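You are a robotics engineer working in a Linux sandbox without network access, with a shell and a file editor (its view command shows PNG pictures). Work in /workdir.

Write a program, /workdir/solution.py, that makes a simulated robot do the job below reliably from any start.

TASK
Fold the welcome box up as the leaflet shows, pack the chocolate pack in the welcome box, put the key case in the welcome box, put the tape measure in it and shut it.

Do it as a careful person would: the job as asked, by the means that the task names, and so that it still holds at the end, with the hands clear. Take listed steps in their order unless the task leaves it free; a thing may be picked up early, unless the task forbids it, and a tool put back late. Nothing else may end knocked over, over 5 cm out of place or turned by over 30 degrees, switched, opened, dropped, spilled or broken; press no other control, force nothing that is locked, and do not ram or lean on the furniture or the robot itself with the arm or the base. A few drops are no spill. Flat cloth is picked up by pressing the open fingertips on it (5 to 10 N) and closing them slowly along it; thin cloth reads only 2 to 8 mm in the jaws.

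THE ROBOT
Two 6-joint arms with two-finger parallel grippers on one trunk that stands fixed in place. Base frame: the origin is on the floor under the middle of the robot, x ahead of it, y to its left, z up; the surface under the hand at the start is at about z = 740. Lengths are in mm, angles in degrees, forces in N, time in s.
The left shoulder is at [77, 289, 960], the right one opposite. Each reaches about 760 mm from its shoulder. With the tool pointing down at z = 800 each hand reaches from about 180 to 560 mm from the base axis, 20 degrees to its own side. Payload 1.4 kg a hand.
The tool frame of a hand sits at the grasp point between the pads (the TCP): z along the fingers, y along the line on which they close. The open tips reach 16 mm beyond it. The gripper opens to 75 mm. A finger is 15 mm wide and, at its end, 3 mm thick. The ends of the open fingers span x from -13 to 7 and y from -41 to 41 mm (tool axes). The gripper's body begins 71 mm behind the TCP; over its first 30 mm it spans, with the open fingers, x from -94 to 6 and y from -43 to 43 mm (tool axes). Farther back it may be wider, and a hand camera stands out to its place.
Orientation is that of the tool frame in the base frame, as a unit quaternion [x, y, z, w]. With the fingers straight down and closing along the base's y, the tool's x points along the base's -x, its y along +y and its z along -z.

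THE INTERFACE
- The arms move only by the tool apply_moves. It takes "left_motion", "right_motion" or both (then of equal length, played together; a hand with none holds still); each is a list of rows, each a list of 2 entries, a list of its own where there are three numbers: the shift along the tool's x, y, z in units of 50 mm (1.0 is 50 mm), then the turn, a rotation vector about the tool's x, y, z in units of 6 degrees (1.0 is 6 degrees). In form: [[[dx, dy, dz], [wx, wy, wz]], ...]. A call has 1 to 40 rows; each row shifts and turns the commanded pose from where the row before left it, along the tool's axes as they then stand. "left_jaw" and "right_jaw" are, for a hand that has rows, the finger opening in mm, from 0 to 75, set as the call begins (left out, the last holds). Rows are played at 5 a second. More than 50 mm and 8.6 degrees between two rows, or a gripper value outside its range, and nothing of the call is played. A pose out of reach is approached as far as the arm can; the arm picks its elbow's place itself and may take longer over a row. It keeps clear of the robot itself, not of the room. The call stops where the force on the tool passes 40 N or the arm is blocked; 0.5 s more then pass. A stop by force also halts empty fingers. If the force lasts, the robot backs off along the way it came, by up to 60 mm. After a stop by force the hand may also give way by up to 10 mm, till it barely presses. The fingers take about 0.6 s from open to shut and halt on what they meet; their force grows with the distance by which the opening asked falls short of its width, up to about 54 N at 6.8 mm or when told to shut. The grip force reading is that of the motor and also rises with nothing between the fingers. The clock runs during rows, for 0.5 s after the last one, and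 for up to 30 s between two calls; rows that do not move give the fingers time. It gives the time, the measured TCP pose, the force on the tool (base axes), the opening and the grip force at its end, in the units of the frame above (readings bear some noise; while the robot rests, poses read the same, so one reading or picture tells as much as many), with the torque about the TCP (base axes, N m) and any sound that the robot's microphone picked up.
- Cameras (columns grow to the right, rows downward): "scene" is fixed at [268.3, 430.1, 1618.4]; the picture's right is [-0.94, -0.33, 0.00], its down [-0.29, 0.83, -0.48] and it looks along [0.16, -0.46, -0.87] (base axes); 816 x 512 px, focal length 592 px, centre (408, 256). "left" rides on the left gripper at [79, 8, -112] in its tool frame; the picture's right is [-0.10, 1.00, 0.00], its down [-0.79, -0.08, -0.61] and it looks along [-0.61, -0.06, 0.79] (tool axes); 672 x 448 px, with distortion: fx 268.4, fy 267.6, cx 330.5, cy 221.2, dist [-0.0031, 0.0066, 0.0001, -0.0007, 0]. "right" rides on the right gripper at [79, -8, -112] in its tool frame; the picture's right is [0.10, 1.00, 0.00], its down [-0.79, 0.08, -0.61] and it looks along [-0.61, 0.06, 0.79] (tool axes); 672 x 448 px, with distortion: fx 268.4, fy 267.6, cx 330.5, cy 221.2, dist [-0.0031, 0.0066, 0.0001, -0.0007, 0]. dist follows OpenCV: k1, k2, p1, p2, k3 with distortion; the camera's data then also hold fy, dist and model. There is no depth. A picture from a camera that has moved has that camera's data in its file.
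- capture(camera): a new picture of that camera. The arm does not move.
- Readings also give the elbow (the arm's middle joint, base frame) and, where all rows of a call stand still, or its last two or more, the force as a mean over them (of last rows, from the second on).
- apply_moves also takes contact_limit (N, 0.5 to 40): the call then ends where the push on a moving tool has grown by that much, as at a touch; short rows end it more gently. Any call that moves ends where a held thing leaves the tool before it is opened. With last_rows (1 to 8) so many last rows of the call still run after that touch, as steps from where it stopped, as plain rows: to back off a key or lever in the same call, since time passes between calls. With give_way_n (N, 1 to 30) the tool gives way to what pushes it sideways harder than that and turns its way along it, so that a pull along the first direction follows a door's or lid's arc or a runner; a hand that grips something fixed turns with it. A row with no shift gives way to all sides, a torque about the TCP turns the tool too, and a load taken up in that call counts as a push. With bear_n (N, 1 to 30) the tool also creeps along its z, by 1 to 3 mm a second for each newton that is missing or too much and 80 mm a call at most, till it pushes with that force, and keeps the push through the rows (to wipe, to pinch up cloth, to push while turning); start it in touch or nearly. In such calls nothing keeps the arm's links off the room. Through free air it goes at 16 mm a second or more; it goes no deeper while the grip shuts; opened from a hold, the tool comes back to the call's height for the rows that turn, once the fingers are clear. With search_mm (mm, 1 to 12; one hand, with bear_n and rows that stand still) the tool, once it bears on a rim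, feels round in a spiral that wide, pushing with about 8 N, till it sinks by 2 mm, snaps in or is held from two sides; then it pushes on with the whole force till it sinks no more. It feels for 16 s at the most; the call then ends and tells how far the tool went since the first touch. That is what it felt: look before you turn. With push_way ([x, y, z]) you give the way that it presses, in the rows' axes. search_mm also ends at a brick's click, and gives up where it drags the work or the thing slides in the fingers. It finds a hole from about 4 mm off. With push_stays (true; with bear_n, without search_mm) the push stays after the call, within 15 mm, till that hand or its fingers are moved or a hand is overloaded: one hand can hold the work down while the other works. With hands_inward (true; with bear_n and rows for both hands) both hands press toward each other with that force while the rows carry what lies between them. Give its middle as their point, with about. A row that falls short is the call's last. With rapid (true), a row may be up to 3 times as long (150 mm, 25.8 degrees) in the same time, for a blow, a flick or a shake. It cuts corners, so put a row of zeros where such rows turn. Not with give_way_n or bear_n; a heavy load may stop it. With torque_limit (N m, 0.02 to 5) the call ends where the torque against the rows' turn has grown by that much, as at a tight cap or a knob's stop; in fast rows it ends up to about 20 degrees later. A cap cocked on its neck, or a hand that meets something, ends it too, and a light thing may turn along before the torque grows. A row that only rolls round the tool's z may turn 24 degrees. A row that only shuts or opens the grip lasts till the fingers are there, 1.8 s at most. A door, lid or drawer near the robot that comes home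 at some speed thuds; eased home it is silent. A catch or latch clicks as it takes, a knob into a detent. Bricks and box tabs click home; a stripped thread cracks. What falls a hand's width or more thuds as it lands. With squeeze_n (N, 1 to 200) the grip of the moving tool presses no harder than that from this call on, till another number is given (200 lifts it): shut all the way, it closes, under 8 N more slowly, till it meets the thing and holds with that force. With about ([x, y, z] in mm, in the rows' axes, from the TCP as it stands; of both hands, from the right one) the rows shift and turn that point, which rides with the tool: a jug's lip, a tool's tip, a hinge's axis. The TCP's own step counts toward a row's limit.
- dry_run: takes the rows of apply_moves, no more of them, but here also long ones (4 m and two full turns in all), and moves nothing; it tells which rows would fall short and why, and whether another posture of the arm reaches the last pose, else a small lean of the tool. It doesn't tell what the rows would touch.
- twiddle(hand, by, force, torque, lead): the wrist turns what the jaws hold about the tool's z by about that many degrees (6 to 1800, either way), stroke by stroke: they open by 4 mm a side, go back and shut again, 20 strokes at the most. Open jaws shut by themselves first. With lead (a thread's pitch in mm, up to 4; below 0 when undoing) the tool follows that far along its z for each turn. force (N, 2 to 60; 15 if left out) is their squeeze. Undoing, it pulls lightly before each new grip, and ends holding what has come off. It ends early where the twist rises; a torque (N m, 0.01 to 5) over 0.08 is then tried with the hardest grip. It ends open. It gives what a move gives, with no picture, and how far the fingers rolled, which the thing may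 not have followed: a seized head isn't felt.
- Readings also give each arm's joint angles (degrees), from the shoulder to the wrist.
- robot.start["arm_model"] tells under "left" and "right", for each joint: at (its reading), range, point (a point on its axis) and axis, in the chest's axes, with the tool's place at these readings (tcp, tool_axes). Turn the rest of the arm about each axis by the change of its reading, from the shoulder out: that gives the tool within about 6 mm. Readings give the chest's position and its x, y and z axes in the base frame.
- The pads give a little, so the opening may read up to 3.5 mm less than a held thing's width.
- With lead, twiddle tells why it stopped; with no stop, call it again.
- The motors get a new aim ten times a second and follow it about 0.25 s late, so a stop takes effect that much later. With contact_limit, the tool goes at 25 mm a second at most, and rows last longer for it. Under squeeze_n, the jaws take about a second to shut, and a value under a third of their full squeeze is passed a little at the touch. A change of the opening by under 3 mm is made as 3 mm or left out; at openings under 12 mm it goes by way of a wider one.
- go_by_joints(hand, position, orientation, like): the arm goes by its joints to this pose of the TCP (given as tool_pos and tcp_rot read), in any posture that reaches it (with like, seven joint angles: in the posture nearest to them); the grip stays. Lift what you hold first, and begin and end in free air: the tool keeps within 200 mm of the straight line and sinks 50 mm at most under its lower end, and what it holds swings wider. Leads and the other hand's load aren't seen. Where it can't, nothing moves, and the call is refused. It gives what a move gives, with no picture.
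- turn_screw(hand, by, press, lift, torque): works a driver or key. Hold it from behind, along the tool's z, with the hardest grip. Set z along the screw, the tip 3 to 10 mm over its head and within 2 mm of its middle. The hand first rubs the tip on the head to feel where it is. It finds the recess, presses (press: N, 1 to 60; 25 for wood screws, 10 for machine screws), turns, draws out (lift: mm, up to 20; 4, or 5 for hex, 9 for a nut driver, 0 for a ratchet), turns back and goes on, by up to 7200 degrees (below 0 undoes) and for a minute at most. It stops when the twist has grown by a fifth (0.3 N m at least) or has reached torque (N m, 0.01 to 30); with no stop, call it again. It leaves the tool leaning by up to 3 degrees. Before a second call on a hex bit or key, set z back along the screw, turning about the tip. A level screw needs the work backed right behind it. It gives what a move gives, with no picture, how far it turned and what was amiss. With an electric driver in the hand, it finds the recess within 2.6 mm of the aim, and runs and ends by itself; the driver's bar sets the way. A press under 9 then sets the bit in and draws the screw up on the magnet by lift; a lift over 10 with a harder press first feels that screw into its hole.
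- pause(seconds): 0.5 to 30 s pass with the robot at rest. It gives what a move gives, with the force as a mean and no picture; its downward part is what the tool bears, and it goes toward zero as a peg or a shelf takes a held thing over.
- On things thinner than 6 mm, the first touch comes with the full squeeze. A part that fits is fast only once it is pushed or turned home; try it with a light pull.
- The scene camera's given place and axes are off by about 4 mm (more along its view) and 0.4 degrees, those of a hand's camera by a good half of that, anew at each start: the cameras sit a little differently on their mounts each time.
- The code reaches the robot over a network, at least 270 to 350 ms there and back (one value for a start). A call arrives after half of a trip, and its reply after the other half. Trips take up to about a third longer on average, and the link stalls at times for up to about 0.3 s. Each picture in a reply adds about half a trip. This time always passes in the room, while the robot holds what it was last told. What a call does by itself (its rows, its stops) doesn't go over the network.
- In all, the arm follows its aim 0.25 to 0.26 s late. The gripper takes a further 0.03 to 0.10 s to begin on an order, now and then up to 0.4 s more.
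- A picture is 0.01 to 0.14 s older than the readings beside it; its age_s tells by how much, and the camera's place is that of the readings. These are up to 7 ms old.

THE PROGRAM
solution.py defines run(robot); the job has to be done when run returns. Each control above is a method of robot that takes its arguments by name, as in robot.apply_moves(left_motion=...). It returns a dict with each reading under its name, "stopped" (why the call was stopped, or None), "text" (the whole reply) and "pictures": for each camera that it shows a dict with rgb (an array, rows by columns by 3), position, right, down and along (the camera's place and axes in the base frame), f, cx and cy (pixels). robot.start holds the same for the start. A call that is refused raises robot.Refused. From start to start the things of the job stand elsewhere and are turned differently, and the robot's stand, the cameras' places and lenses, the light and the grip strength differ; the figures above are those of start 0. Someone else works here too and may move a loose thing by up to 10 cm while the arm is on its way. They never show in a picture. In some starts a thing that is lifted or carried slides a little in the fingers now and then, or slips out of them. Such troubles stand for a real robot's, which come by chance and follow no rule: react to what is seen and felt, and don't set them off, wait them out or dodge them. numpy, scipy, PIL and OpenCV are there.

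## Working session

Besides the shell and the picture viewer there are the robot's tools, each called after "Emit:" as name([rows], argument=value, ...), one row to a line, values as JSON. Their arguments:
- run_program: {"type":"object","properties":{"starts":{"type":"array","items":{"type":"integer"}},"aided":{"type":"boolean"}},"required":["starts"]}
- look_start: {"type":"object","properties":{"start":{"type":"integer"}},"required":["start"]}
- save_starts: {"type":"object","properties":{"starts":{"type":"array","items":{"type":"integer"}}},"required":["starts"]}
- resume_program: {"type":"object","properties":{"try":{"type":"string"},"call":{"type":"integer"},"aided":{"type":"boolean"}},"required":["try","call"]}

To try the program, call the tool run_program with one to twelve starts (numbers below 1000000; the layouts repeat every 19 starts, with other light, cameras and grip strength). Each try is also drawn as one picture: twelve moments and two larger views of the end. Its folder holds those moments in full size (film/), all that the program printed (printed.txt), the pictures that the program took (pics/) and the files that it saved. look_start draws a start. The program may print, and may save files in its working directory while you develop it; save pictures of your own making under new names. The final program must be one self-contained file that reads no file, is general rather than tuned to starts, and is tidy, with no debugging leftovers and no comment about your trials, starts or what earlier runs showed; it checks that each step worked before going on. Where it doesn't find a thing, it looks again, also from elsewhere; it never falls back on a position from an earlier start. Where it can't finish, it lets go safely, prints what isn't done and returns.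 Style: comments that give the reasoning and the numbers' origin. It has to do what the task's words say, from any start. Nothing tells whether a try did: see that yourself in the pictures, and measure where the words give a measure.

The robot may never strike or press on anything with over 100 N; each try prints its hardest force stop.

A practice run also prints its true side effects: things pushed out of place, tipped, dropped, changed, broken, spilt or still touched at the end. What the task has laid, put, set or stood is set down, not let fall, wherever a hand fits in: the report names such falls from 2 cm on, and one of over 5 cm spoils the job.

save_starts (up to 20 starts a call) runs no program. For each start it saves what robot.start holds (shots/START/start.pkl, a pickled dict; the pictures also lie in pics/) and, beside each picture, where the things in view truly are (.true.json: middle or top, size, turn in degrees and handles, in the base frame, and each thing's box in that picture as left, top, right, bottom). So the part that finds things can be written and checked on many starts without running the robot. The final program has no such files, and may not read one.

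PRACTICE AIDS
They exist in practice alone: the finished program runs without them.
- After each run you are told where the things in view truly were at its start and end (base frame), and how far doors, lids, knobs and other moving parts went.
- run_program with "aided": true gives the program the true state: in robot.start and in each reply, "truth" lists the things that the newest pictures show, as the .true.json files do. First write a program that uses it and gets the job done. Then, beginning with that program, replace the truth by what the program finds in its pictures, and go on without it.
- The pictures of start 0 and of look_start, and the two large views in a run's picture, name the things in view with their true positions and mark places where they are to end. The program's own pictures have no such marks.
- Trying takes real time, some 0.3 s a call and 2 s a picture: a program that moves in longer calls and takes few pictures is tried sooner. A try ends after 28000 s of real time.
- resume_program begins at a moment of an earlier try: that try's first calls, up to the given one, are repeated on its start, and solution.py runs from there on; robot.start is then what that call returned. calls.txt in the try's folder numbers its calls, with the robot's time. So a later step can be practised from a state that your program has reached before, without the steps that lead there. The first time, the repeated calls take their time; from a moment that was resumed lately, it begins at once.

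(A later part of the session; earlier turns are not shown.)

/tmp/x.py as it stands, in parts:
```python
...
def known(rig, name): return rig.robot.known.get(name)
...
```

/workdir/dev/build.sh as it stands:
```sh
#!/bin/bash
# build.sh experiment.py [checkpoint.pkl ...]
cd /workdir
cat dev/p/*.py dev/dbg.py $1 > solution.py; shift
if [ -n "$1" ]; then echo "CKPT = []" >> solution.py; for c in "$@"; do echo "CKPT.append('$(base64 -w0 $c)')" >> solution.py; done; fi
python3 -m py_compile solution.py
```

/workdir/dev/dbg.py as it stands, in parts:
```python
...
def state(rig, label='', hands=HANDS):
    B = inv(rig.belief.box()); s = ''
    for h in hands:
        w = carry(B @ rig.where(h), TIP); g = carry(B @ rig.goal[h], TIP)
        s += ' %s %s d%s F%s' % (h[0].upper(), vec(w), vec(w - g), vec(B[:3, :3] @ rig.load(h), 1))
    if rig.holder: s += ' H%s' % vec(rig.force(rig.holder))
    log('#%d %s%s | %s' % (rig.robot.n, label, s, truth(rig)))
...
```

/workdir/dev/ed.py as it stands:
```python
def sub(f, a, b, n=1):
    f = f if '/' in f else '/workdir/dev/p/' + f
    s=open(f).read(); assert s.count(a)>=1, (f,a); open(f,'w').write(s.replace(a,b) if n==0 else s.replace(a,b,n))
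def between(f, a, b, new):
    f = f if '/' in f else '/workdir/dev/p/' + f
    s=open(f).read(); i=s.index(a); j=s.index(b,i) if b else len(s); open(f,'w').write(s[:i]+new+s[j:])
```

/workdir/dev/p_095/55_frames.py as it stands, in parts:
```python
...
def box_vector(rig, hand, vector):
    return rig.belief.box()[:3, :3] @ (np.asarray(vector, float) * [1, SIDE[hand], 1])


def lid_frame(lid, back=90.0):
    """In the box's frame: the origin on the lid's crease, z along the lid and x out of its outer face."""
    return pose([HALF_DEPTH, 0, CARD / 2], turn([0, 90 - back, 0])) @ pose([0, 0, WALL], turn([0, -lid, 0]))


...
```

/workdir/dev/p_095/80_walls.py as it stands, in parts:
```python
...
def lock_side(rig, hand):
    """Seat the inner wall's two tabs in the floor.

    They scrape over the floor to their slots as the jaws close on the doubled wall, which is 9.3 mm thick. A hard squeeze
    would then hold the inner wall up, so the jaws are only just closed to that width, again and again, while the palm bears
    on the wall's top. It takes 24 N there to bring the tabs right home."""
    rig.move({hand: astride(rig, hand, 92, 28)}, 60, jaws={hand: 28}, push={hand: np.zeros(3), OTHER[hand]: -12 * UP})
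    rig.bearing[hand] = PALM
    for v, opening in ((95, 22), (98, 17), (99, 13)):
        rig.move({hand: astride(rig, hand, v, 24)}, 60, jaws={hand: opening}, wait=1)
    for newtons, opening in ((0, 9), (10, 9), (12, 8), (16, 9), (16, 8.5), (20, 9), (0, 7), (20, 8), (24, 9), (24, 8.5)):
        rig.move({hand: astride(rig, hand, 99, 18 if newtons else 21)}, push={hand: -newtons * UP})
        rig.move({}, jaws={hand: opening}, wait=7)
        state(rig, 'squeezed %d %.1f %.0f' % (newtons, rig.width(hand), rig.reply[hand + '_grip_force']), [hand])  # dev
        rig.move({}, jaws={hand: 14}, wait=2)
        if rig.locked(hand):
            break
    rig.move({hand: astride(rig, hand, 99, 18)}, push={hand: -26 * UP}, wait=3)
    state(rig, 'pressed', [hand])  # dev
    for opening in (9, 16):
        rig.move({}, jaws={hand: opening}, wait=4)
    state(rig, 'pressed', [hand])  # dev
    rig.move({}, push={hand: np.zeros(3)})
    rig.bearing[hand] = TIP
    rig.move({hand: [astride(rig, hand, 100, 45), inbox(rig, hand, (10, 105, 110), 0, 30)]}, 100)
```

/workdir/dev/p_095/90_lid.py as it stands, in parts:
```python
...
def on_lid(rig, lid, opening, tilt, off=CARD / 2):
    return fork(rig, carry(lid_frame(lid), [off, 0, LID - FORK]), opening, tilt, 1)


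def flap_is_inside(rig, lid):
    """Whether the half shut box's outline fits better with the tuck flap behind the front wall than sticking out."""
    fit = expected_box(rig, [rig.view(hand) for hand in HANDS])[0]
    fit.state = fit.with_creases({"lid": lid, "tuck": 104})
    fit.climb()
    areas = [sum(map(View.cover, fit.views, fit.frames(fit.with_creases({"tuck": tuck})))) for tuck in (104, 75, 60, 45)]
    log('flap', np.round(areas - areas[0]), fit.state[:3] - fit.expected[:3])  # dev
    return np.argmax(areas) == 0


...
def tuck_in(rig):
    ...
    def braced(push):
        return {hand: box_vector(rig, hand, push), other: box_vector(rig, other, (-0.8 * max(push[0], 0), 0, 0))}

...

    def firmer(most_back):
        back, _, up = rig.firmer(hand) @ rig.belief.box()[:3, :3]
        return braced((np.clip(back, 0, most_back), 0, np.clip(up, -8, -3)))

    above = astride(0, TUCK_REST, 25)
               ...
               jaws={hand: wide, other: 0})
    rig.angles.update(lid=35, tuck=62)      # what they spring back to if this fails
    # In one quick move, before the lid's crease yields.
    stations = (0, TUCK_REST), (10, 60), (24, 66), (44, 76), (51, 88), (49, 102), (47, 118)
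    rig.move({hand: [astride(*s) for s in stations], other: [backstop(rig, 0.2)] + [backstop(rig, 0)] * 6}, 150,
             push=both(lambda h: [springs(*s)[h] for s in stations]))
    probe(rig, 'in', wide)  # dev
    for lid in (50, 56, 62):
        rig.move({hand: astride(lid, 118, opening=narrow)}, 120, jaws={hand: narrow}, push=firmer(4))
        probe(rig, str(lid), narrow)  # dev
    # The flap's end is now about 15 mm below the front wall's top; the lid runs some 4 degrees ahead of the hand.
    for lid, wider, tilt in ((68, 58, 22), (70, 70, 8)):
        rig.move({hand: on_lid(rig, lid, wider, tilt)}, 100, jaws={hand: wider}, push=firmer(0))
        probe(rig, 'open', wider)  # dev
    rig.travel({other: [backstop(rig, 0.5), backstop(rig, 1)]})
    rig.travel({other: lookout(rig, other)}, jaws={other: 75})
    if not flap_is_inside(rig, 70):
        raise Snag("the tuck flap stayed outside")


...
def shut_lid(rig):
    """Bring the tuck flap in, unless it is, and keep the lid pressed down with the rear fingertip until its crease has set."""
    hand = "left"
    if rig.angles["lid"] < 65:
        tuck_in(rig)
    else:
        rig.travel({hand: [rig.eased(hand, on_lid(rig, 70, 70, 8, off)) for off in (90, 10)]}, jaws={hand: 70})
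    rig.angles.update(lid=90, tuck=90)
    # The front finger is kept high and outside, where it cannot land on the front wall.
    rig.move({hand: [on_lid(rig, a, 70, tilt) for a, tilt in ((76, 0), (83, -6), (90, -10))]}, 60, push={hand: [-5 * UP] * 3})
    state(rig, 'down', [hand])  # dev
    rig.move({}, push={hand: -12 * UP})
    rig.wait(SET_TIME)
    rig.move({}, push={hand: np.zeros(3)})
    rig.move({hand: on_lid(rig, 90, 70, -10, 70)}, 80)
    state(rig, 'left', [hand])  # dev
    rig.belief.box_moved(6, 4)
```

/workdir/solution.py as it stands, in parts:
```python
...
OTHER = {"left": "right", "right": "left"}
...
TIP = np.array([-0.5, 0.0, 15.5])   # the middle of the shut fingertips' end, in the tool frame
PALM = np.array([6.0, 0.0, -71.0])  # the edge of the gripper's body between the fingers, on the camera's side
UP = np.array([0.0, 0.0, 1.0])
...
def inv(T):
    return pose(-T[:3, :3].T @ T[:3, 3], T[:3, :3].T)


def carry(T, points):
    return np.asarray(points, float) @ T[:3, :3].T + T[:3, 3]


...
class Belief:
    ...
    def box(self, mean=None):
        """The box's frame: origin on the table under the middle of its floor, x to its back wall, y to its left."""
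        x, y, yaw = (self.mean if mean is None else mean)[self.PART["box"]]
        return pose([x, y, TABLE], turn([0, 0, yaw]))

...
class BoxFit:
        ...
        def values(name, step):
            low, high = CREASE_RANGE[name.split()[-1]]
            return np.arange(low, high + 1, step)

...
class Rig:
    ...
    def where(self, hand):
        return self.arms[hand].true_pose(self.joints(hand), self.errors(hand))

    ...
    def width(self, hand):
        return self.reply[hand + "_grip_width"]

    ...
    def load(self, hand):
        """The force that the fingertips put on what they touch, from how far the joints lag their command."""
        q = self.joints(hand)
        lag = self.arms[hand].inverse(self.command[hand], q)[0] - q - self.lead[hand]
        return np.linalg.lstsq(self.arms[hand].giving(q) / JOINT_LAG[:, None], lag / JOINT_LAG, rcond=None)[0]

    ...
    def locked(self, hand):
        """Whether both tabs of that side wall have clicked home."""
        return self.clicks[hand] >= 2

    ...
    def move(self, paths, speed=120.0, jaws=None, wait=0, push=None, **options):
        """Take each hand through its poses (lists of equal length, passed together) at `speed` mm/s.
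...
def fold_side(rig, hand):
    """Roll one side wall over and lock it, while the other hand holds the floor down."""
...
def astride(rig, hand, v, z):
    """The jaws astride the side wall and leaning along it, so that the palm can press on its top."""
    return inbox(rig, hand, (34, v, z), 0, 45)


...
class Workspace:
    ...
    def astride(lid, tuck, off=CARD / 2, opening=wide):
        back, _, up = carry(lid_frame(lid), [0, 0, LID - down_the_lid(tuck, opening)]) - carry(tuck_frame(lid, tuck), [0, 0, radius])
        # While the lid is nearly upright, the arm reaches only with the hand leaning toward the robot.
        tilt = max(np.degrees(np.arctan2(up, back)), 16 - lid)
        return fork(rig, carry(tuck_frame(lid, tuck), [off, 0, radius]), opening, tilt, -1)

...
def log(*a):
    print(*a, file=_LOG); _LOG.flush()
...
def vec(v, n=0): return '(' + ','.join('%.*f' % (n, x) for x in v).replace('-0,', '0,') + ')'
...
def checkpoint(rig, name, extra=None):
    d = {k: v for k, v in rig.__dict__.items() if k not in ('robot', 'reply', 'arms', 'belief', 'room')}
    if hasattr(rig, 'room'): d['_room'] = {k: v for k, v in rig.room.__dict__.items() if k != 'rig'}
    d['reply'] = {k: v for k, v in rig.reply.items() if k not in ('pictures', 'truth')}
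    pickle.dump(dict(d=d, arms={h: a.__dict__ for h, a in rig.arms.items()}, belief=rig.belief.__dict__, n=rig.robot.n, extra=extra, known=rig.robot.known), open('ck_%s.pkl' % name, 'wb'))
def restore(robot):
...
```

```bash
cd /workdir; for r in 095_start4 095_start15 090_start12; do echo $r; paste <(grep '^>>' runs/$r/log.txt) <(ls runs/$r/ck_*.pkl | xargs -n1 basename) | grep -i "rolling\|shutting"; done; cat dev/p/55_frames.py | sed -n 1,110p; cat dev/ed.py
```

```text
095_start4
>> rolling the left side wall	ck_199.pkl
>> rolling the left side wall	ck_299.pkl
>> rolling the left side wall	ck_377.pkl
>> rolling the right side wall	ck_424.pkl
>> shutting the lid	ck_605.pkl
>> shutting the lid	ck_628.pkl
095_start15
>> rolling the left side wall	ck_224.pkl
>> rolling the left side wall	ck_324.pkl
>> rolling the left side wall	ck_403.pkl
>> rolling the right side wall	ck_449.pkl
>> shutting the lid	ck_611.pkl
090_start12
>> rolling the left side wall	ck_213.pkl
>> rolling the left side wall	ck_296.pkl
>> rolling the right side wall	ck_360.pkl
>> shutting the lid	ck_517.pkl


# ---------------------------------------------------------------- poses tied to the box

def place_of(B):
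    return np.array([B[0, 3], B[1, 3], np.degrees(np.arctan2(B[1, 0], B[0, 0]))])


def box_at(place):
    return pose([place[0], place[1], TABLE], turn([0, 0, place[2]]))


def sided(hand, point, yaw=0.0, pitch=0.0, elevation=90.0):
    """The tips at `point`. The figures are those for the left hand; for the right one they are mirrored."""
    side = SIDE[hand]
    return tip_at([point[0], side * point[1], point[2]], attitude(side * yaw, pitch, side * (elevation - 90)))


def inbox(rig, hand, *figures):
    return rig.belief.box() @ sided(hand, *figures)


def box_vector(rig, hand, vector):
    return rig.belief.box()[:3, :3] @ (np.asarray(vector, float) * [1, SIDE[hand], 1])


def lid_frame(lid, back=90.0):
    """In the box's frame: the origin on the lid's crease, z along the lid and x out of its outer face."""
    return pose([HALF_DEPTH, 0, CARD / 2], turn([0, 90 - back, 0])) @ pose([0, 0, WALL], turn([0, -lid, 0]))


def on_front(rig, hand, front, height=50.0):
    """The jaws astride the front wall. The hand leans to its own side, which keeps its wrist off the tuck flap."""
    return rig.belief.box() @ pose([-HALF_DEPTH, 0, CARD / 2], turn([0, front - 90, 0])) @ sided(hand, (0, 52, height), -90, 50)


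def on_wing(rig, hand, wing, lid, back=90.0, radius=20.0, along=45.0):
    """The jaws astride a wing, `radius` from its crease. The wrist cannot turn back far enough to lie along a flat one."""
    point = (-radius * sind(wing), 92.5 + radius * cosd(wing), along)
    return rig.belief.box() @ lid_frame(lid, back) @ sided(hand, point, max(wing, 24) - 90, 58)


# Where the hands look at the box from: the tips in mm from the box's middle, then yaw and pitch. From BESIDE, which is
# clear of the box in any state, a camera sees the box between its fingers; the hands wait there between the steps.
BESIDE, ABOVE, ASIDE = ((-70, 235, 240), -60, 36), ((-40, 140, 280), -70, 14), ((-30, 280, 270), -80, 36)
LOW = ((-20, 215, 120), -85, 45)


def lookout(rig, hand, figures=BESIDE):
    return rig.eased(hand, pose(rig.belief.box()[:3, 3]) @ sided(hand, *figures), 4)


def expected_box(rig, views):
    """A fit that starts from what the steps so far should have made of the box."""
    fixed, covered = [], []
    for hand in filter(rig.locked, HANDS):
        covered += [f"{hand} {panel}" for panel in ("front ear", "back ear", "inner")]
        fixed += covered + [f"{hand} outer", f"{hand} top", "front", "back"]
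    angles = {**rig.angles, **dict.fromkeys(fixed, 89.6)}
    if sum(map(rig.locked, HANDS)) == 1:
        angles.update(front=88, back=88)
    part = Belief.PART["box"]
    fit = BoxFit(views, rig.belief.mean[part], angles, np.sqrt(np.diag(rig.belief.cov)[part]) + 2, fixed, covered)
    return fit, {**rig.seen, **{name: angles[name] for name in fixed}}


def inspect(rig, first=BESIDE):
    """Learn the box's place and the angles of its creases, from more and more sides while there is doubt. Gives the views."""
    views = []
    for figures in (first, ABOVE, ASIDE):
        rig.travel({hand: lookout(rig, hand, figures) for hand in HANDS}, jaws=dict.fromkeys(HANDS, 75), squeeze_n=200, wait=1)
        rig.regain()
        views += [rig.view(name) for name in HANDS + ("scene",) * (figures is ASIDE)]
        fit, earlier = expected_box(rig, views)
        if fit.follow():
            break
        if figures is not first:
            fit.search(earlier)
            if fit.share > 0.7:
                break
    inspected(rig, fit, views)  # dev
    if fit.share < 0.6:
        raise GiveUp("finding the box again")
    rig.belief.box_seen(fit.state[:3], fit.cov[:3, :3])
    rig.angles.update(fit.angles(fit.state))
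    rig.seen = dict(rig.angles)
    for view in views[:2]:
        note_items(rig, view, 0.75)
    if figures is not BESIDE:
        rig.travel({hand: lookout(rig, hand) for hand in HANDS})
    return views


def back_off(rig):
    """After a snag: let go, and draw each hand back along its fingers and up.

    The upper hand goes first. One that holds the box down goes last, or the other might take the light box along."""
    holder, rig.holder, rig.bearing = rig.holder, None, dict.fromkeys(HANDS, TIP)
    rig.move({}, push={hand: -14 * UP * (hand == holder) for hand in HANDS})
    rig.move({}, jaws={h: min(75, rig.width(h) + 14) for h in HANDS if h != holder}, wait=3, squeeze_n=200)
    for hand in sorted(HANDS, key=lambda h: (h == holder, -carry(rig.goal[h], [0, 0, -150])[2])):
        if hand == holder:
            rig.move({}, push={hand: np.zeros(3)})
        T = rig.goal[hand]
        if np.linalg.norm(gap(T, lookout(rig, hand))[:3]) > 40:
            rise = max(TABLE + 250 - T[2, 3], 0)
            drawn = [T @ pose([0, 0, -d]) for d in (25, 50, 75)]
            above = [pose(t * max(rise + 75 * T[2, 2], 0) * UP) @ drawn[-1] for t in (0.3, 0.6, 1)]
            rig.move({hand: [rig.eased(hand, P, 4) for P in drawn + above]}, 100)
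            rig.travel({hand: lookout(rig, hand)})
def sub(f, a, b, n=1):
    f = f if '/' in f else '/workdir/dev/p/' + f
    s=open(f).read(); assert s.count(a)>=1, (f,a); open(f,'w').write(s.replace(a,b) if n==0 else s.replace(a,b,n))
def between(f, a, b, new):
    f = f if '/' in f else '/workdir/dev/p/' + f
    s=open(f).read(); i=s.index(a); j=s.index(b,i) if b else len(s); open(f,'w').write(s[:i]+new+s[j:])
```

```bash
cd /workdir; cat > dev/x1.py <<'EOF'
class Enough(Exception): pass
def say(rig, hand, label):
    a = {k: known(rig, 'welcome box ' + k)['now'] for k in ('front wall', 'back wall', hand + ' outer wall', hand + ' wall top', hand + ' inner wall')}
    B = inv(rig.belief.box()); w = carry(B @ rig.where(hand), TIP)
    log('#%d L> %s w%.1f g%.0f at%s F%s | F%.1f B%.1f o%.1f t%.1f i%.1f clicks %d' % (rig.robot.n, label, rig.width(hand), rig.reply[hand + '_grip_force'], vec(w), vec(B[:3, :3] @ rig.load(hand), 1), *a.values(), rig.clicks[hand]))
def lock_side(rig, hand):
    if getattr(rig, 'extra', None) != 'lock':
        rig.move({hand: astride(rig, hand, 92, 28)}, 60, jaws={hand: 28}, push={hand: np.zeros(3), OTHER[hand]: -12 * UP})
        rig.bearing[hand] = PALM
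        for v, opening in ((95, 22), (98, 17), (99, 13)):
            rig.move({hand: astride(rig, hand, v, 24)}, 60, jaws={hand: opening}, wait=1)
        checkpoint(rig, 'L%03d' % rig.robot.n, 'lock')
    say(rig, hand, 'begin')
    trial(rig, hand)
    raise Enough()
def press(rig, hand, n, **k):
    rig.move({hand: astride(rig, hand, 99, 18 if n else 21)}, push={hand: -n * UP}, **k); say(rig, hand, 'press %d' % n)
def jaw(rig, hand, o, wait=7):
    rig.move({}, jaws={hand: o}, wait=wait); say(rig, hand, 'jaw %.1f' % o)
def trial(rig, hand):
    for o, n in ((9, 14), (8.5, 20), (9, 10), (8, 24)):
        press(rig, hand, 0); jaw(rig, hand, o); press(rig, hand, n, wait=2); jaw(rig, hand, 14, 2)
        if rig.locked(hand): return
def run(robot):
    rig = restore(robot)
    try:
        if rig.extra == 'lock': lock_side(rig, 'left')
        else: fold_side(rig, 'left')
    except Enough: pass
    except Exception: log(traceback.format_exc())
EOF
cat dev/stub.py dev/x1.py > /tmp/x.py; dev/build.sh /tmp/x.py runs/095_start4/ck_199.pkl runs/095_start4/ck_299.pkl runs/095_start15/ck_224.pkl runs/095_start15/ck_324.pkl runs/090_start12/ck_213.pkl; ls -la solution.py
```

```text
-rw-r--r-- 1 agent agent 393604 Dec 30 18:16 solution.py
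```

Emit:
resume_program(try="095_start15", call=224, aided=true)

```text
start 15: the program ran to its end; ended at 577 s after 38 calls; force stops 0; side effects: welcome box is still touched; welcome box left roll is still touched; picture: runs/096_start15/film.png
truly, at the start (base frame, mm): welcome box middle [391.0, -114.0, 741.0], turned -115.0 degrees; chocolate pack middle [373.0, -454.0, 748.0], turned -47.0 degrees; welcome box inside top [394.0, -116.0, 743.0], turned -115.0 degrees; key case middle [467.0, 248.0, 748.0], turned -39.0 degrees; tape measure middle [526.0, 130.0, 748.0], turned 97.0 degrees; welcome box left front ear middle [359.0, 39.0, 741.0], turned to -0.0 degrees (shut 90.0, open 0.0); welcome box left wall top middle [464.0, 46.0, 741.0], turned to 0.0 degrees (shut 90.0, open 0.0); welcome box left outer wall middle [448.0, 11.0, 741.0], turned to -0.0 degrees (shut 90.0, open 0.0); welcome box right front ear middle [254.0, -191.0, 741.0], turned to -0.0 degrees (shut 90.0, open 0.0); welcome box left inner wall middle [479.0, 80.0, 741.0], turned to 0.0 degrees (shut 90.0, open 0.0); welcome box front wall middle [306.0, -76.0, 741.0], turned to 0.0 degrees (shut 90.0, open 0.0); welcome box right outer wall middle [333.0, -240.0, 741.0], turned to -0.0 degrees (shut 90.0, open 0.0); welcome box right wall top middle [318.0, -274.0, 741.0], turned to 0.0 degrees (shut 90.0, open 0.0); welcome box right inner wall middle [302.0, -308.0, 741.0], turned to 0.0 degrees (shut 90.0, open 0.0); welcome box right back ear middle [422.0, -267.0, 741.0], turned to 0.0 degrees (shut 90.0, open 0.0); welcome box back wall middle [476.0, -153.0, 741.0], turned to -0.0 degrees (shut 90.0, open 0.0)
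truly, at the end (base frame, mm): welcome box middle [411.0, 3.0, 741.0], turned -92.0 degrees; chocolate pack middle [373.0, -454.0, 748.0], turned -47.0 degrees; welcome box inside top [415.0, 2.0, 743.0], turned -92.0 degrees; key case middle [402.0, 375.0, 748.0], turned -17.0 degrees; tape measure middle [518.0, 288.0, 748.0], turned 59.0 degrees; welcome box left back ear middle [449.0, 101.0, 776.0], turned to 89.5 degrees (shut 90.0, open 0.0); welcome box left inner wall middle [415.0, 99.0, 777.0], turned to 92.9 degrees (shut 90.0, open 0.0); welcome box left outer wall middle [416.0, 106.0, 776.0], turned to 89.6 degrees (shut 90.0, open 0.0); welcome box left wall top middle [415.0, 103.0, 811.0], turned to 86.5 degrees (shut 90.0, open 0.0); welcome box right front ear middle [373.0, -95.0, 776.0], turned to 91.3 degrees (shut 90.0, open 0.0); welcome box left front ear middle [382.0, 104.0, 776.0], turned to 89.5 degrees (shut 90.0, open 0.0); welcome box right back ear middle [441.0, -100.0, 776.0], turned to 87.1 degrees (shut 90.0, open 0.0); welcome box front wall middle [351.0, 5.0, 776.0], turned to 87.9 degrees (shut 90.0, open 0.0); welcome box right outer wall middle [405.0, -135.0, 742.0], turned to 0.0 degrees (shut 90.0, open 0.0); welcome box back wall middle [471.0, 0.0, 776.0], turned to 87.8 degrees (shut 90.0, open 0.0); welcome box left lid wing middle [481.0, 117.0, 868.0], turned to -0.0 degrees (shut 90.0, open 0.0)
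truly, parts that move: welcome box left front ear turns from 90 (shut) to 0 (open) degrees: -0 at the start, -17.6 to 147.9 on the way, 89.5 at the end; welcome box left wall top turns from 90 (shut) to 0 (open) degrees: 0 at the start, 0 to 89.8 on the way, 86.5 at the end; welcome box left outer wall turns from 90 (shut) to 0 (open) degrees: -0 at the start, -0 to 90.4 on the way, 89.6 at the end; welcome box right front ear turns from 90 (shut) to 0 (open) degrees: -0 at the start, -17.6 to 154 on the way, 91.3 at the end; welcome box left inner wall turns from 90 (shut) to 0 (open) degrees: 0 at the start, -5.9 to 108.1 on the way, 92.9 at the end; welcome box front wall turns from 90 (shut) to 0 (open) degrees: 0 at the start, 0 to 142.8 on the way, 87.9 at the end; welcome box right outer wall turns from 90 (shut) to 0 (open) degrees: -0 at the start, -0 to 0.2 on the way, 0 at the end; welcome box right wall top turns from 90 (shut) to 0 (open) degrees: 0 at the start, 0 to 0.1 on the way, 0 at the end
```

Emit:
resume_program(try="095_start4", call=199, aided=true)

```text
start 4: the program ran to its end; ended at 548 s after 40 calls; force stops 0; side effects: welcome box is still touched; welcome box left side is still touched; welcome box left roll is still touched; picture: runs/097_start4/film.png
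truly, at the start (base frame, mm): welcome box middle [330.0, 34.0, 741.0], turned -86.0 degrees; chocolate pack middle [320.0, -344.0, 748.0], turned 159.0 degrees; welcome box inside top [334.0, 35.0, 743.0], turned -86.0 degrees; key case middle [581.0, 428.0, 748.0], turned -20.0 degrees; tape measure middle [587.0, 266.0, 748.0], turned -149.0 degrees; welcome box right front ear middle [247.0, -98.0, 741.0], turned to -0.0 degrees (shut 90.0, open 0.0); welcome box front wall middle [237.0, 28.0, 741.0], turned to -0.0 degrees (shut 90.0, open 0.0); welcome box right outer wall middle [340.0, -103.0, 741.0], turned to -0.0 degrees (shut 90.0, open 0.0); welcome box right wall top middle [343.0, -141.0, 741.0], turned to 0.0 degrees (shut 90.0, open 0.0); welcome box right inner wall middle [345.0, -178.0, 741.0], turned to 0.0 degrees (shut 90.0, open 0.0); welcome box right back ear middle [431.0, -85.0, 741.0], turned to 0.0 degrees (shut 90.0, open 0.0); welcome box back wall middle [423.0, 41.0, 741.0], turned to -0.0 degrees (shut 90.0, open 0.0); welcome box left front ear middle [229.0, 154.0, 741.0], turned to -0.0 degrees (shut 90.0, open 0.0); welcome box left outer wall middle [320.0, 172.0, 741.0], turned to -0.0 degrees (shut 90.0, open 0.0); welcome box left back ear middle [413.0, 167.0, 741.0], turned to 0.0 degrees (shut 90.0, open 0.0); welcome box right lid wing middle [524.0, -70.0, 741.0], turned to 0.0 degrees (shut 90.0, open 0.0)
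truly, at the end (base frame, mm): welcome box middle [399.0, 6.0, 741.0], turned -92.0 degrees; chocolate pack middle [320.0, -344.0, 748.0], turned 159.0 degrees; welcome box inside top [403.0, 6.0, 743.0], turned -92.0 degrees; key case middle [581.0, 428.0, 748.0], turned -20.0 degrees; tape measure middle [492.0, 361.0, 748.0], turned 167.0 degrees; welcome box left inner wall middle [403.0, 103.0, 777.0], turned to 93.0 degrees (shut 90.0, open 0.0); welcome box left outer wall middle [403.0, 110.0, 776.0], turned to 89.6 degrees (shut 90.0, open 0.0); welcome box left back ear middle [437.0, 105.0, 776.0], turned to 89.5 degrees (shut 90.0, open 0.0); welcome box left wall top middle [403.0, 106.0, 811.0], turned to 87.4 degrees (shut 90.0, open 0.0); welcome box right front ear middle [361.0, -92.0, 776.0], turned to 90.7 degrees (shut 90.0, open 0.0); welcome box left front ear middle [369.0, 108.0, 776.0], turned to 89.5 degrees (shut 90.0, open 0.0); welcome box right back ear middle [429.0, -97.0, 776.0], turned to 85.7 degrees (shut 90.0, open 0.0); welcome box front wall middle [339.0, 9.0, 776.0], turned to 87.8 degrees (shut 90.0, open 0.0); welcome box right outer wall middle [394.0, -132.0, 742.0], turned to 0.2 degrees (shut 90.0, open 0.0); welcome box back wall middle [459.0, 4.0, 776.0], turned to 87.8 degrees (shut 90.0, open 0.0); welcome box left lid wing middle [474.0, 121.0, 867.0], turned to -0.0 degrees (shut 90.0, open 0.0)
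truly, parts that move: welcome box right front ear turns from 90 (shut) to 0 (open) degrees: -0 at the start, -11.5 to 152.8 on the way, 90.7 at the end; welcome box front wall turns from 90 (shut) to 0 (open) degrees: -0 at the start, -0 to 140.5 on the way, 87.8 at the end; welcome box right outer wall turns from 90 (shut) to 0 (open) degrees: -0 at the start, -0 to 0.7 on the way, 0.2 at the end; welcome box right wall top turns from 90 (shut) to 0 (open) degrees: 0 at the start, 0 to 0.2 on the way, 0.1 at the end; welcome box right inner wall turns from 90 (shut) to 0 (open) degrees: 0 at the start, 0 to 0 on the way, -0 at the end; welcome box right back ear turns from 90 (shut) to 0 (open) degrees: 0 at the start, -27.9 to 144.9 on the way, 85.7 at the end; welcome box back wall turns from 90 (shut) to 0 (open) degrees: -0 at the start, -0 to 147.1 on the way, 87.8 at the end; welcome box left front ear turns from 90 (shut) to 0 (open) degrees: -0 at the start, -11.5 to 151.5 on the way, 89.5 at the end
```

```bash
cd /workdir; ls runs | tail -3; for r in runs/096* runs/097*; do echo $r; grep "L>\|heard\|Error" $r/log.txt; done
```

```text
095_start4
096_start15
097_start4
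runs/096_start15
#258 L> begin w12.6 g6 at(32,98,25) F(-0.2,0.3,0.6) | F85.2 B83.5 o90.1 t69.4 i106.3 clicks 0
#259 L> press 0 w12.5 g5 at(32,98,24) F(0.9,-0.1,-0.6) | F85.2 B83.5 o90.0 t69.5 i106.5 clicks 0
#260 L> jaw 9.0 w9.4 g2 at(32,100,24) F(0.7,-0.2,-0.9) | F85.2 B83.3 o89.9 t72.0 i108.1 clicks 0
   #261 ['heard: click, click']
#261 L> press 14 w9.5 g2 at(30,99,17) F(0.4,0.6,-7.6) | F87.8 B87.5 o89.8 t80.5 i99.8 clicks 2
#262 L> jaw 14.0 w14.3 g0 at(31,98,17) F(0.8,0.7,-9.1) | F87.9 B87.8 o89.6 t86.5 i92.9 clicks 2
runs/097_start4
#235 L> begin w13.5 g0 at(34,98,26) F(1.6,-0.0,-3.1) | F84.0 B85.3 o89.9 t69.3 i109.4 clicks 0
#236 L> press 0 w13.5 g0 at(33,99,21) F(0.3,0.0,-0.6) | F84.0 B85.3 o89.9 t69.4 i109.4 clicks 0
#237 L> jaw 9.0 w9.5 g4 at(33,98,21) F(0.3,0.2,-0.8) | F84.0 B85.2 o89.9 t70.9 i109.1 clicks 0
   #238 ['heard: click, click']
#238 L> press 14 w9.5 g4 at(33,101,19) F(1.2,0.2,-9.6) | F87.7 B87.8 o89.7 t83.9 i96.4 clicks 2
#239 L> jaw 14.0 w13.5 g0 at(33,99,19) F(1.9,0.2,-11.0) | F87.8 B87.8 o89.6 t87.3 i93.1 clicks 2
```

```bash
cd /workdir; for r in 095_start3 095_start4 095_start14 095_start18; do awk '/>> shutting/{p=1} p' runs/$r/log.txt | grep -v "^sight" | sed -E 's/ (L|R)(fe|be|o|t|i)=(8[3-9]|9[0-9])//g; s/ t0$//; s/,74[12] / /' | cut -c1-200; echo ======; done
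```

```text
>> shutting the lid
in l=53 t=109 r=35 off=1 | rear d=53 off=0 | tilt 1  F(2.8,0.5,-4.6) R(-0.5,0.3,-0.4) box (2,0,-1)
50 l=57 t=119 r=36 off=2 | rear d=52 off=1 | tilt 10  F(2.5,0.4,-4.7) R(-0.9,0.3,-0.2) box (2,0,-1)
56 l=59 t=117 r=38 off=4 | rear d=48 off=0 | tilt 16  F(2.2,-0.3,-4.1) R(-0.3,0.3,-0.4) box (3,0,-1)
62 l=65 t=116 r=39 off=4 | rear d=48 off=0 | tilt 22  F(2.6,-1.1,-5.3) R(0.1,0.1,-0.3) box (3,0,-1)
open l=65 t=106 r=44 off=6 | rear d=45 off=-1 | tilt 22  F(-0.1,-1.0,-4.1) R(1.0,0.3,-0.4) box (-2,3,0)
open l=62 t=106 r=41 off=17 | rear d=50 off=-1 | tilt 10  F(-1.3,-0.7,-2.9) R(1.1,0.4,-0.4) box (-2,3,0)
flap [     0.  -4587.  -8333. -11289.] [-6.  0. -3.]
#457 down L (-24,-6,90) d(24,-7,8) F(-2.5,1.6,-2.1) | F=89 B=91 lid=69 tuck=104 Lw=95 Rw=93 box 395,12 y0
#461 left L (-44,1,151) d(4,0,1) F(-0.2,-0.7,-0.7) | F=89 B=91 lid=74 tuck=102 Lw=95 Rw=93 box 393,12 y0
#467 seen 4v q0.91 err (-1.7,0.5,0.3) Lw+7 Rw+5 | lid=74 tuck=102 Lw=95 Rw=93 box 393,12 y0
>> shutting the lid
#470 down L (-48,5,77) d(0,5,-4) F(-0.3,-0.7,-4.3) | F=89 B=91 lid=91 tuck=88 Lw=95 Rw=93 box 393,12 y0
#474 left L (-47,0,151) d(2,0,1) F(-0.2,-0.4,-1.1) | F=89 B=91 lid=92 tuck=88 Lw=95 Rw=93 box 393,12 y0
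#477 seen 2v q0.97 err (-0.7,0.5,0.5) lid-3 Lw+7 Rw+5 | lid=92 tuck=88 Lw=95 Rw=93 box 393,12 y0
end F=89 lid=92 Lw=95 Rw=93 box 393,12 y0 t0 t 1063.0
======
>> shutting the lid
in l=50 t=111 r=36 off=1 | rear d=53 off=2 | tilt 2  F(2.9,0.1,-5.3) R(-1.7,-0.3,0.4) box (0,1,0)
50 l=56 t=121 r=37 off=3 | rear d=52 off=2 | tilt 10  F(2.5,1.0,-4.5) R(-2.0,-0.5,0.5) box (0,2,-1)
56 l=59 t=120 r=38 off=3 | rear d=50 off=2 | tilt 16  F(2.4,-0.2,-4.0) R(-1.6,-0.5,0.4) box (0,2,-1)
62 l=64 t=119 r=39 off=4 | rear d=49 off=1 | tilt 22  F(2.9,-0.7,-4.2) R(-1.6,-0.6,0.5) box (0,2,-1)
open l=63 t=113 r=47 off=6 | rear d=50 off=-1 | tilt 22  F(0.4,-2.0,-5.8) R(0.1,-0.2,-0.0) box (-8,5,-1)
open l=62 t=106 r=42 off=14 | rear d=53 off=-1 | tilt 10  F(-1.2,-0.3,-1.6) R(0.1,-0.2,-0.0) box (-8,5,-1)
flap [     0.  -6507. -10120. -13012.] [-6.  -3.  -7.5]
#617 down L (-27,-2,91) d(21,-2,10) F(-2.4,0.3,-3.7) | F=89 lid=69 tuck=104 Lw=92 Rw=94 box 388,-2 y0
#621 left L (-45,3,150) d(3,2,0) F(-0.3,-1.0,-0.9) | F=89 lid=70 tuck=104 Lw=92 Rw=94 box 387,-3 y0
#627 seen 4v q0.93? err (0.2,-0.7,-0.1) Lw+6 Rw+6 | F=89 B=91 lid=70 tuck=104 Lw=92 Rw=94 box 387,-3 y0
>> shutting the lid
#630 down L (-42,5,78) d(6,4,-4) F(-0.9,0.2,-2.1) | F=89 B=91 lid=91 tuck=88 Lw=92 Rw=94 box 387,-3 y0
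#634 left L (-47,2,152) d(1,1,2) F(0.1,-1.3,-1.6) | F=89 B=91 lid=92 tuck=88 Lw=92 Rw=94 box 387,-3 y0
#637 seen 2v q0.99 err (1.3,0.1,-0.3) lid-3 Lw+6 Rw+6 | F=89 lid=92 tuck=88 Rw=94 box 387,-3 y0
end F=89 lid=92 tuck=88 Rw=94 box 387,-3 y0 t0 t 1405.6
======
>> shutting the lid
in l=56 t=104 r=30 off=1 | rear d=51 off=1 | tilt 1  F(3.1,-0.4,-5.4) R(-1.9,0.1,-0.2) box (3,0,-1)
50 l=62 t=109 r=30 off=2 | rear d=48 off=1 | tilt 9  F(3.6,-0.6,-5.6) R(-2.9,-0.4,0.0) box (4,1,-3)
56 l=68 t=107 r=30 off=2 | rear d=47 off=1 | tilt 15  F(3.7,-0.8,-3.9) R(-2.5,-0.1,-0.1) box (4,1,-3)
62 l=73 t=105 r=29 off=1 | rear d=46 off=2 | tilt 21  F(5.3,-2.5,-5.9) R(-2.5,-0.1,-0.1) box (4,1,-3)
open l=73 t=103 r=33 off=10 | rear d=44 off=1 | tilt 20  F(1.2,-2.1,-3.8) R(-0.4,-0.0,-0.1) box (-5,3,-2)
open l=73 t=103 r=24 off=22 | rear d=47 off=1 | tilt 8  F(-1.3,0.6,-0.0) R(-0.3,-0.1,-0.0) box (-5,3,-2)
flap [     0.  -7064.  -9320. -10580.] [-6.  0. -6.]
#446 down L (-44,7,78) d(4,6,-3) F(-0.7,-1.5,-5.4) | F=89 B=91 lid=91 tuck=88 Lw=92 Rw=96 box 404,15 y-4
#450 left L (-46,2,151) d(2,2,1) F(-0.2,-1.5,-2.4) | F=89 B=91 lid=91 tuck=88 Lw=92 Rw=96 box 404,15 y-4
#453 seen 2v q0.96 err (0.5,1.1,-0.3)  | Lw=92 Rw=96 box 404,15 y-4
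end Lw=92 Rw=96 box 404,15 y-4 t0 t 987.0
======
>> shutting the lid
in l=54 t=107 r=32 off=-1 | rear d=53 off=2 | tilt 1  F(3.6,-2.0,-8.5) R(-1.7,-0.1,0.1) box (1,0,-1)
50 l=61 t=114 r=32 off=-0 | rear d=53 off=1 | tilt 9  F(3.7,-1.1,-7.6) R(-2.1,0.0,-0.1) box (1,0,-1)
56 l=65 t=111 r=32 off=1 | rear d=49 off=2 | tilt 15  F(4.1,-2.7,-6.9) R(-1.4,0.1,-0.1) box (2,1,-1)
62 l=71 t=108 r=32 off=1 | rear d=48 off=2 | tilt 21  F(4.6,-3.0,-7.6) R(-1.1,0.1,-0.1) box (2,1,-1)
open l=71 t=104 r=37 off=11 | rear d=42 off=-0 | tilt 21  F(1.2,-2.6,-6.6) R(0.7,0.4,-0.4) box (0,2,-1)
open l=72 t=104 r=27 off=22 | rear d=47 off=0 | tilt 9  F(-1.1,-0.7,-2.4) R(0.7,0.5,-0.7) box (-1,2,-1)
flap [     0.  -7754. -10455. -11952.] [ 0.  3. -6.]
#467 down L (-40,6,77) d(8,5,-4) F(-1.3,-0.4,-3.7) | F=89 B=91 lid=91 tuck=88 Lw=94 Rw=94 box 409,-4 y-1
#471 left L (-46,3,150) d(2,2,-0) F(-0.4,-1.4,-2.2) | F=89 B=91 lid=91 tuck=88 Lw=94 Rw=94 box 409,-4 y-1
#474 seen 2v q0.94 err (1.9,1.1,-0.4) lid-3 | lid=91 Lw=94 Rw=94 box 409,-4 y-1
end lid=91 Lw=94 Rw=94 box 409,-4 y-1 t0 t 1014.7
======
```

```bash
cd /workdir/dev; python3 - <<'EOF'
from ed import *
between('80_walls.py', '    They scrape over the floor to their slots', "    rig.move({hand: astride(rig, hand, 92, 28)}", '''    They scrape over the floor to their slots as the jaws close on the doubled wall, which is 9.3 mm thick. A hard squeeze
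    would then hold the inner wall up, so the jaws are only just closed to that width while the palm presses on the wall's
    top. It takes up to 24 N there to bring the tabs right home."""
''')
between('80_walls.py', '    for newtons, opening in ((0, 9), (10, 9)', "    rig.move({hand: astride(rig, hand, 99, 18)}, push={hand: -26 * UP}", '''    for opening, newtons in ((9, 14), (8.5, 10), (9, 18), (8, 22), (9.5, 14)):
        rig.move({hand: astride(rig, hand, 99, 21)}, push={hand: np.zeros(3)})
        rig.move({}, jaws={hand: opening}, wait=7)
        rig.move({hand: astride(rig, hand, 99, 18)}, push={hand: -newtons * UP}, wait=2)
        state(rig, 'squeezed %d %.1f %.0f' % (newtons, rig.width(hand), rig.reply[hand + '_grip_force']), [hand])  # dev
        rig.move({}, jaws={hand: 14}, wait=2)
        if not rig.locked(hand):      # a tab that has stopped just short of its slot is nudged on under the press
            rig.move({}, jaws={hand: 9}, wait=7)
            state(rig, 'nudged %.1f %.0f' % (rig.width(hand), rig.reply[hand + '_grip_force']), [hand])  # dev
            rig.move({}, jaws={hand: 14}, wait=2)
        if rig.locked(hand):
            break
''')
sub('90_lid.py', '''def flap_is_inside(rig, lid):''', '''def onto_lid(rig, lid, newtons):
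    """A push square to the lid. Straight down, it would let the fingertip slide back along the slope."""
    return box_vector(rig, "left", -newtons * lid_frame(lid)[:3, 0])


def flap_is_inside(rig, lid):''')
sub('90_lid.py', '''    def firmer(most_back):
        back, _, up = rig.firmer(hand) @ rig.belief.box()[:3, :3]
        return braced((np.clip(back, 0, most_back), 0, np.clip(up, -8, -3)))
''', '''    def firmer():
        back, _, up = rig.firmer(hand) @ rig.belief.box()[:3, :3]
        return braced((np.clip(back, 0, 4), 0, np.clip(up, -8, -3)))
''')
sub('90_lid.py', 'push=firmer(4))', 'push=firmer())')
sub('90_lid.py', '''        rig.move({hand: on_lid(rig, lid, wider, tilt)}, 100, jaws={hand: wider}, push=firmer(0))''',
 '''        rig.move({hand: on_lid(rig, lid, wider, tilt)}, 100, jaws={hand: wider}, push={hand: onto_lid(rig, lid, 5), other: np.zeros(3)})''')
sub('90_lid.py', '''    rig.move({hand: [on_lid(rig, a, 70, tilt) for a, tilt in ((76, 0), (83, -6), (90, -10))]}, 60, push={hand: [-5 * UP] * 3})''',
 '''    stations = (76, 0), (83, -6), (90, -10)
    rig.move({hand: [on_lid(rig, lid, 70, tilt) for lid, tilt in stations]}, 60, push={hand: [onto_lid(rig, lid, 6) for lid, _ in stations]})''')
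EOF
cd ..; dev/build.sh dev/stub.py
```

```text
(no output)
```

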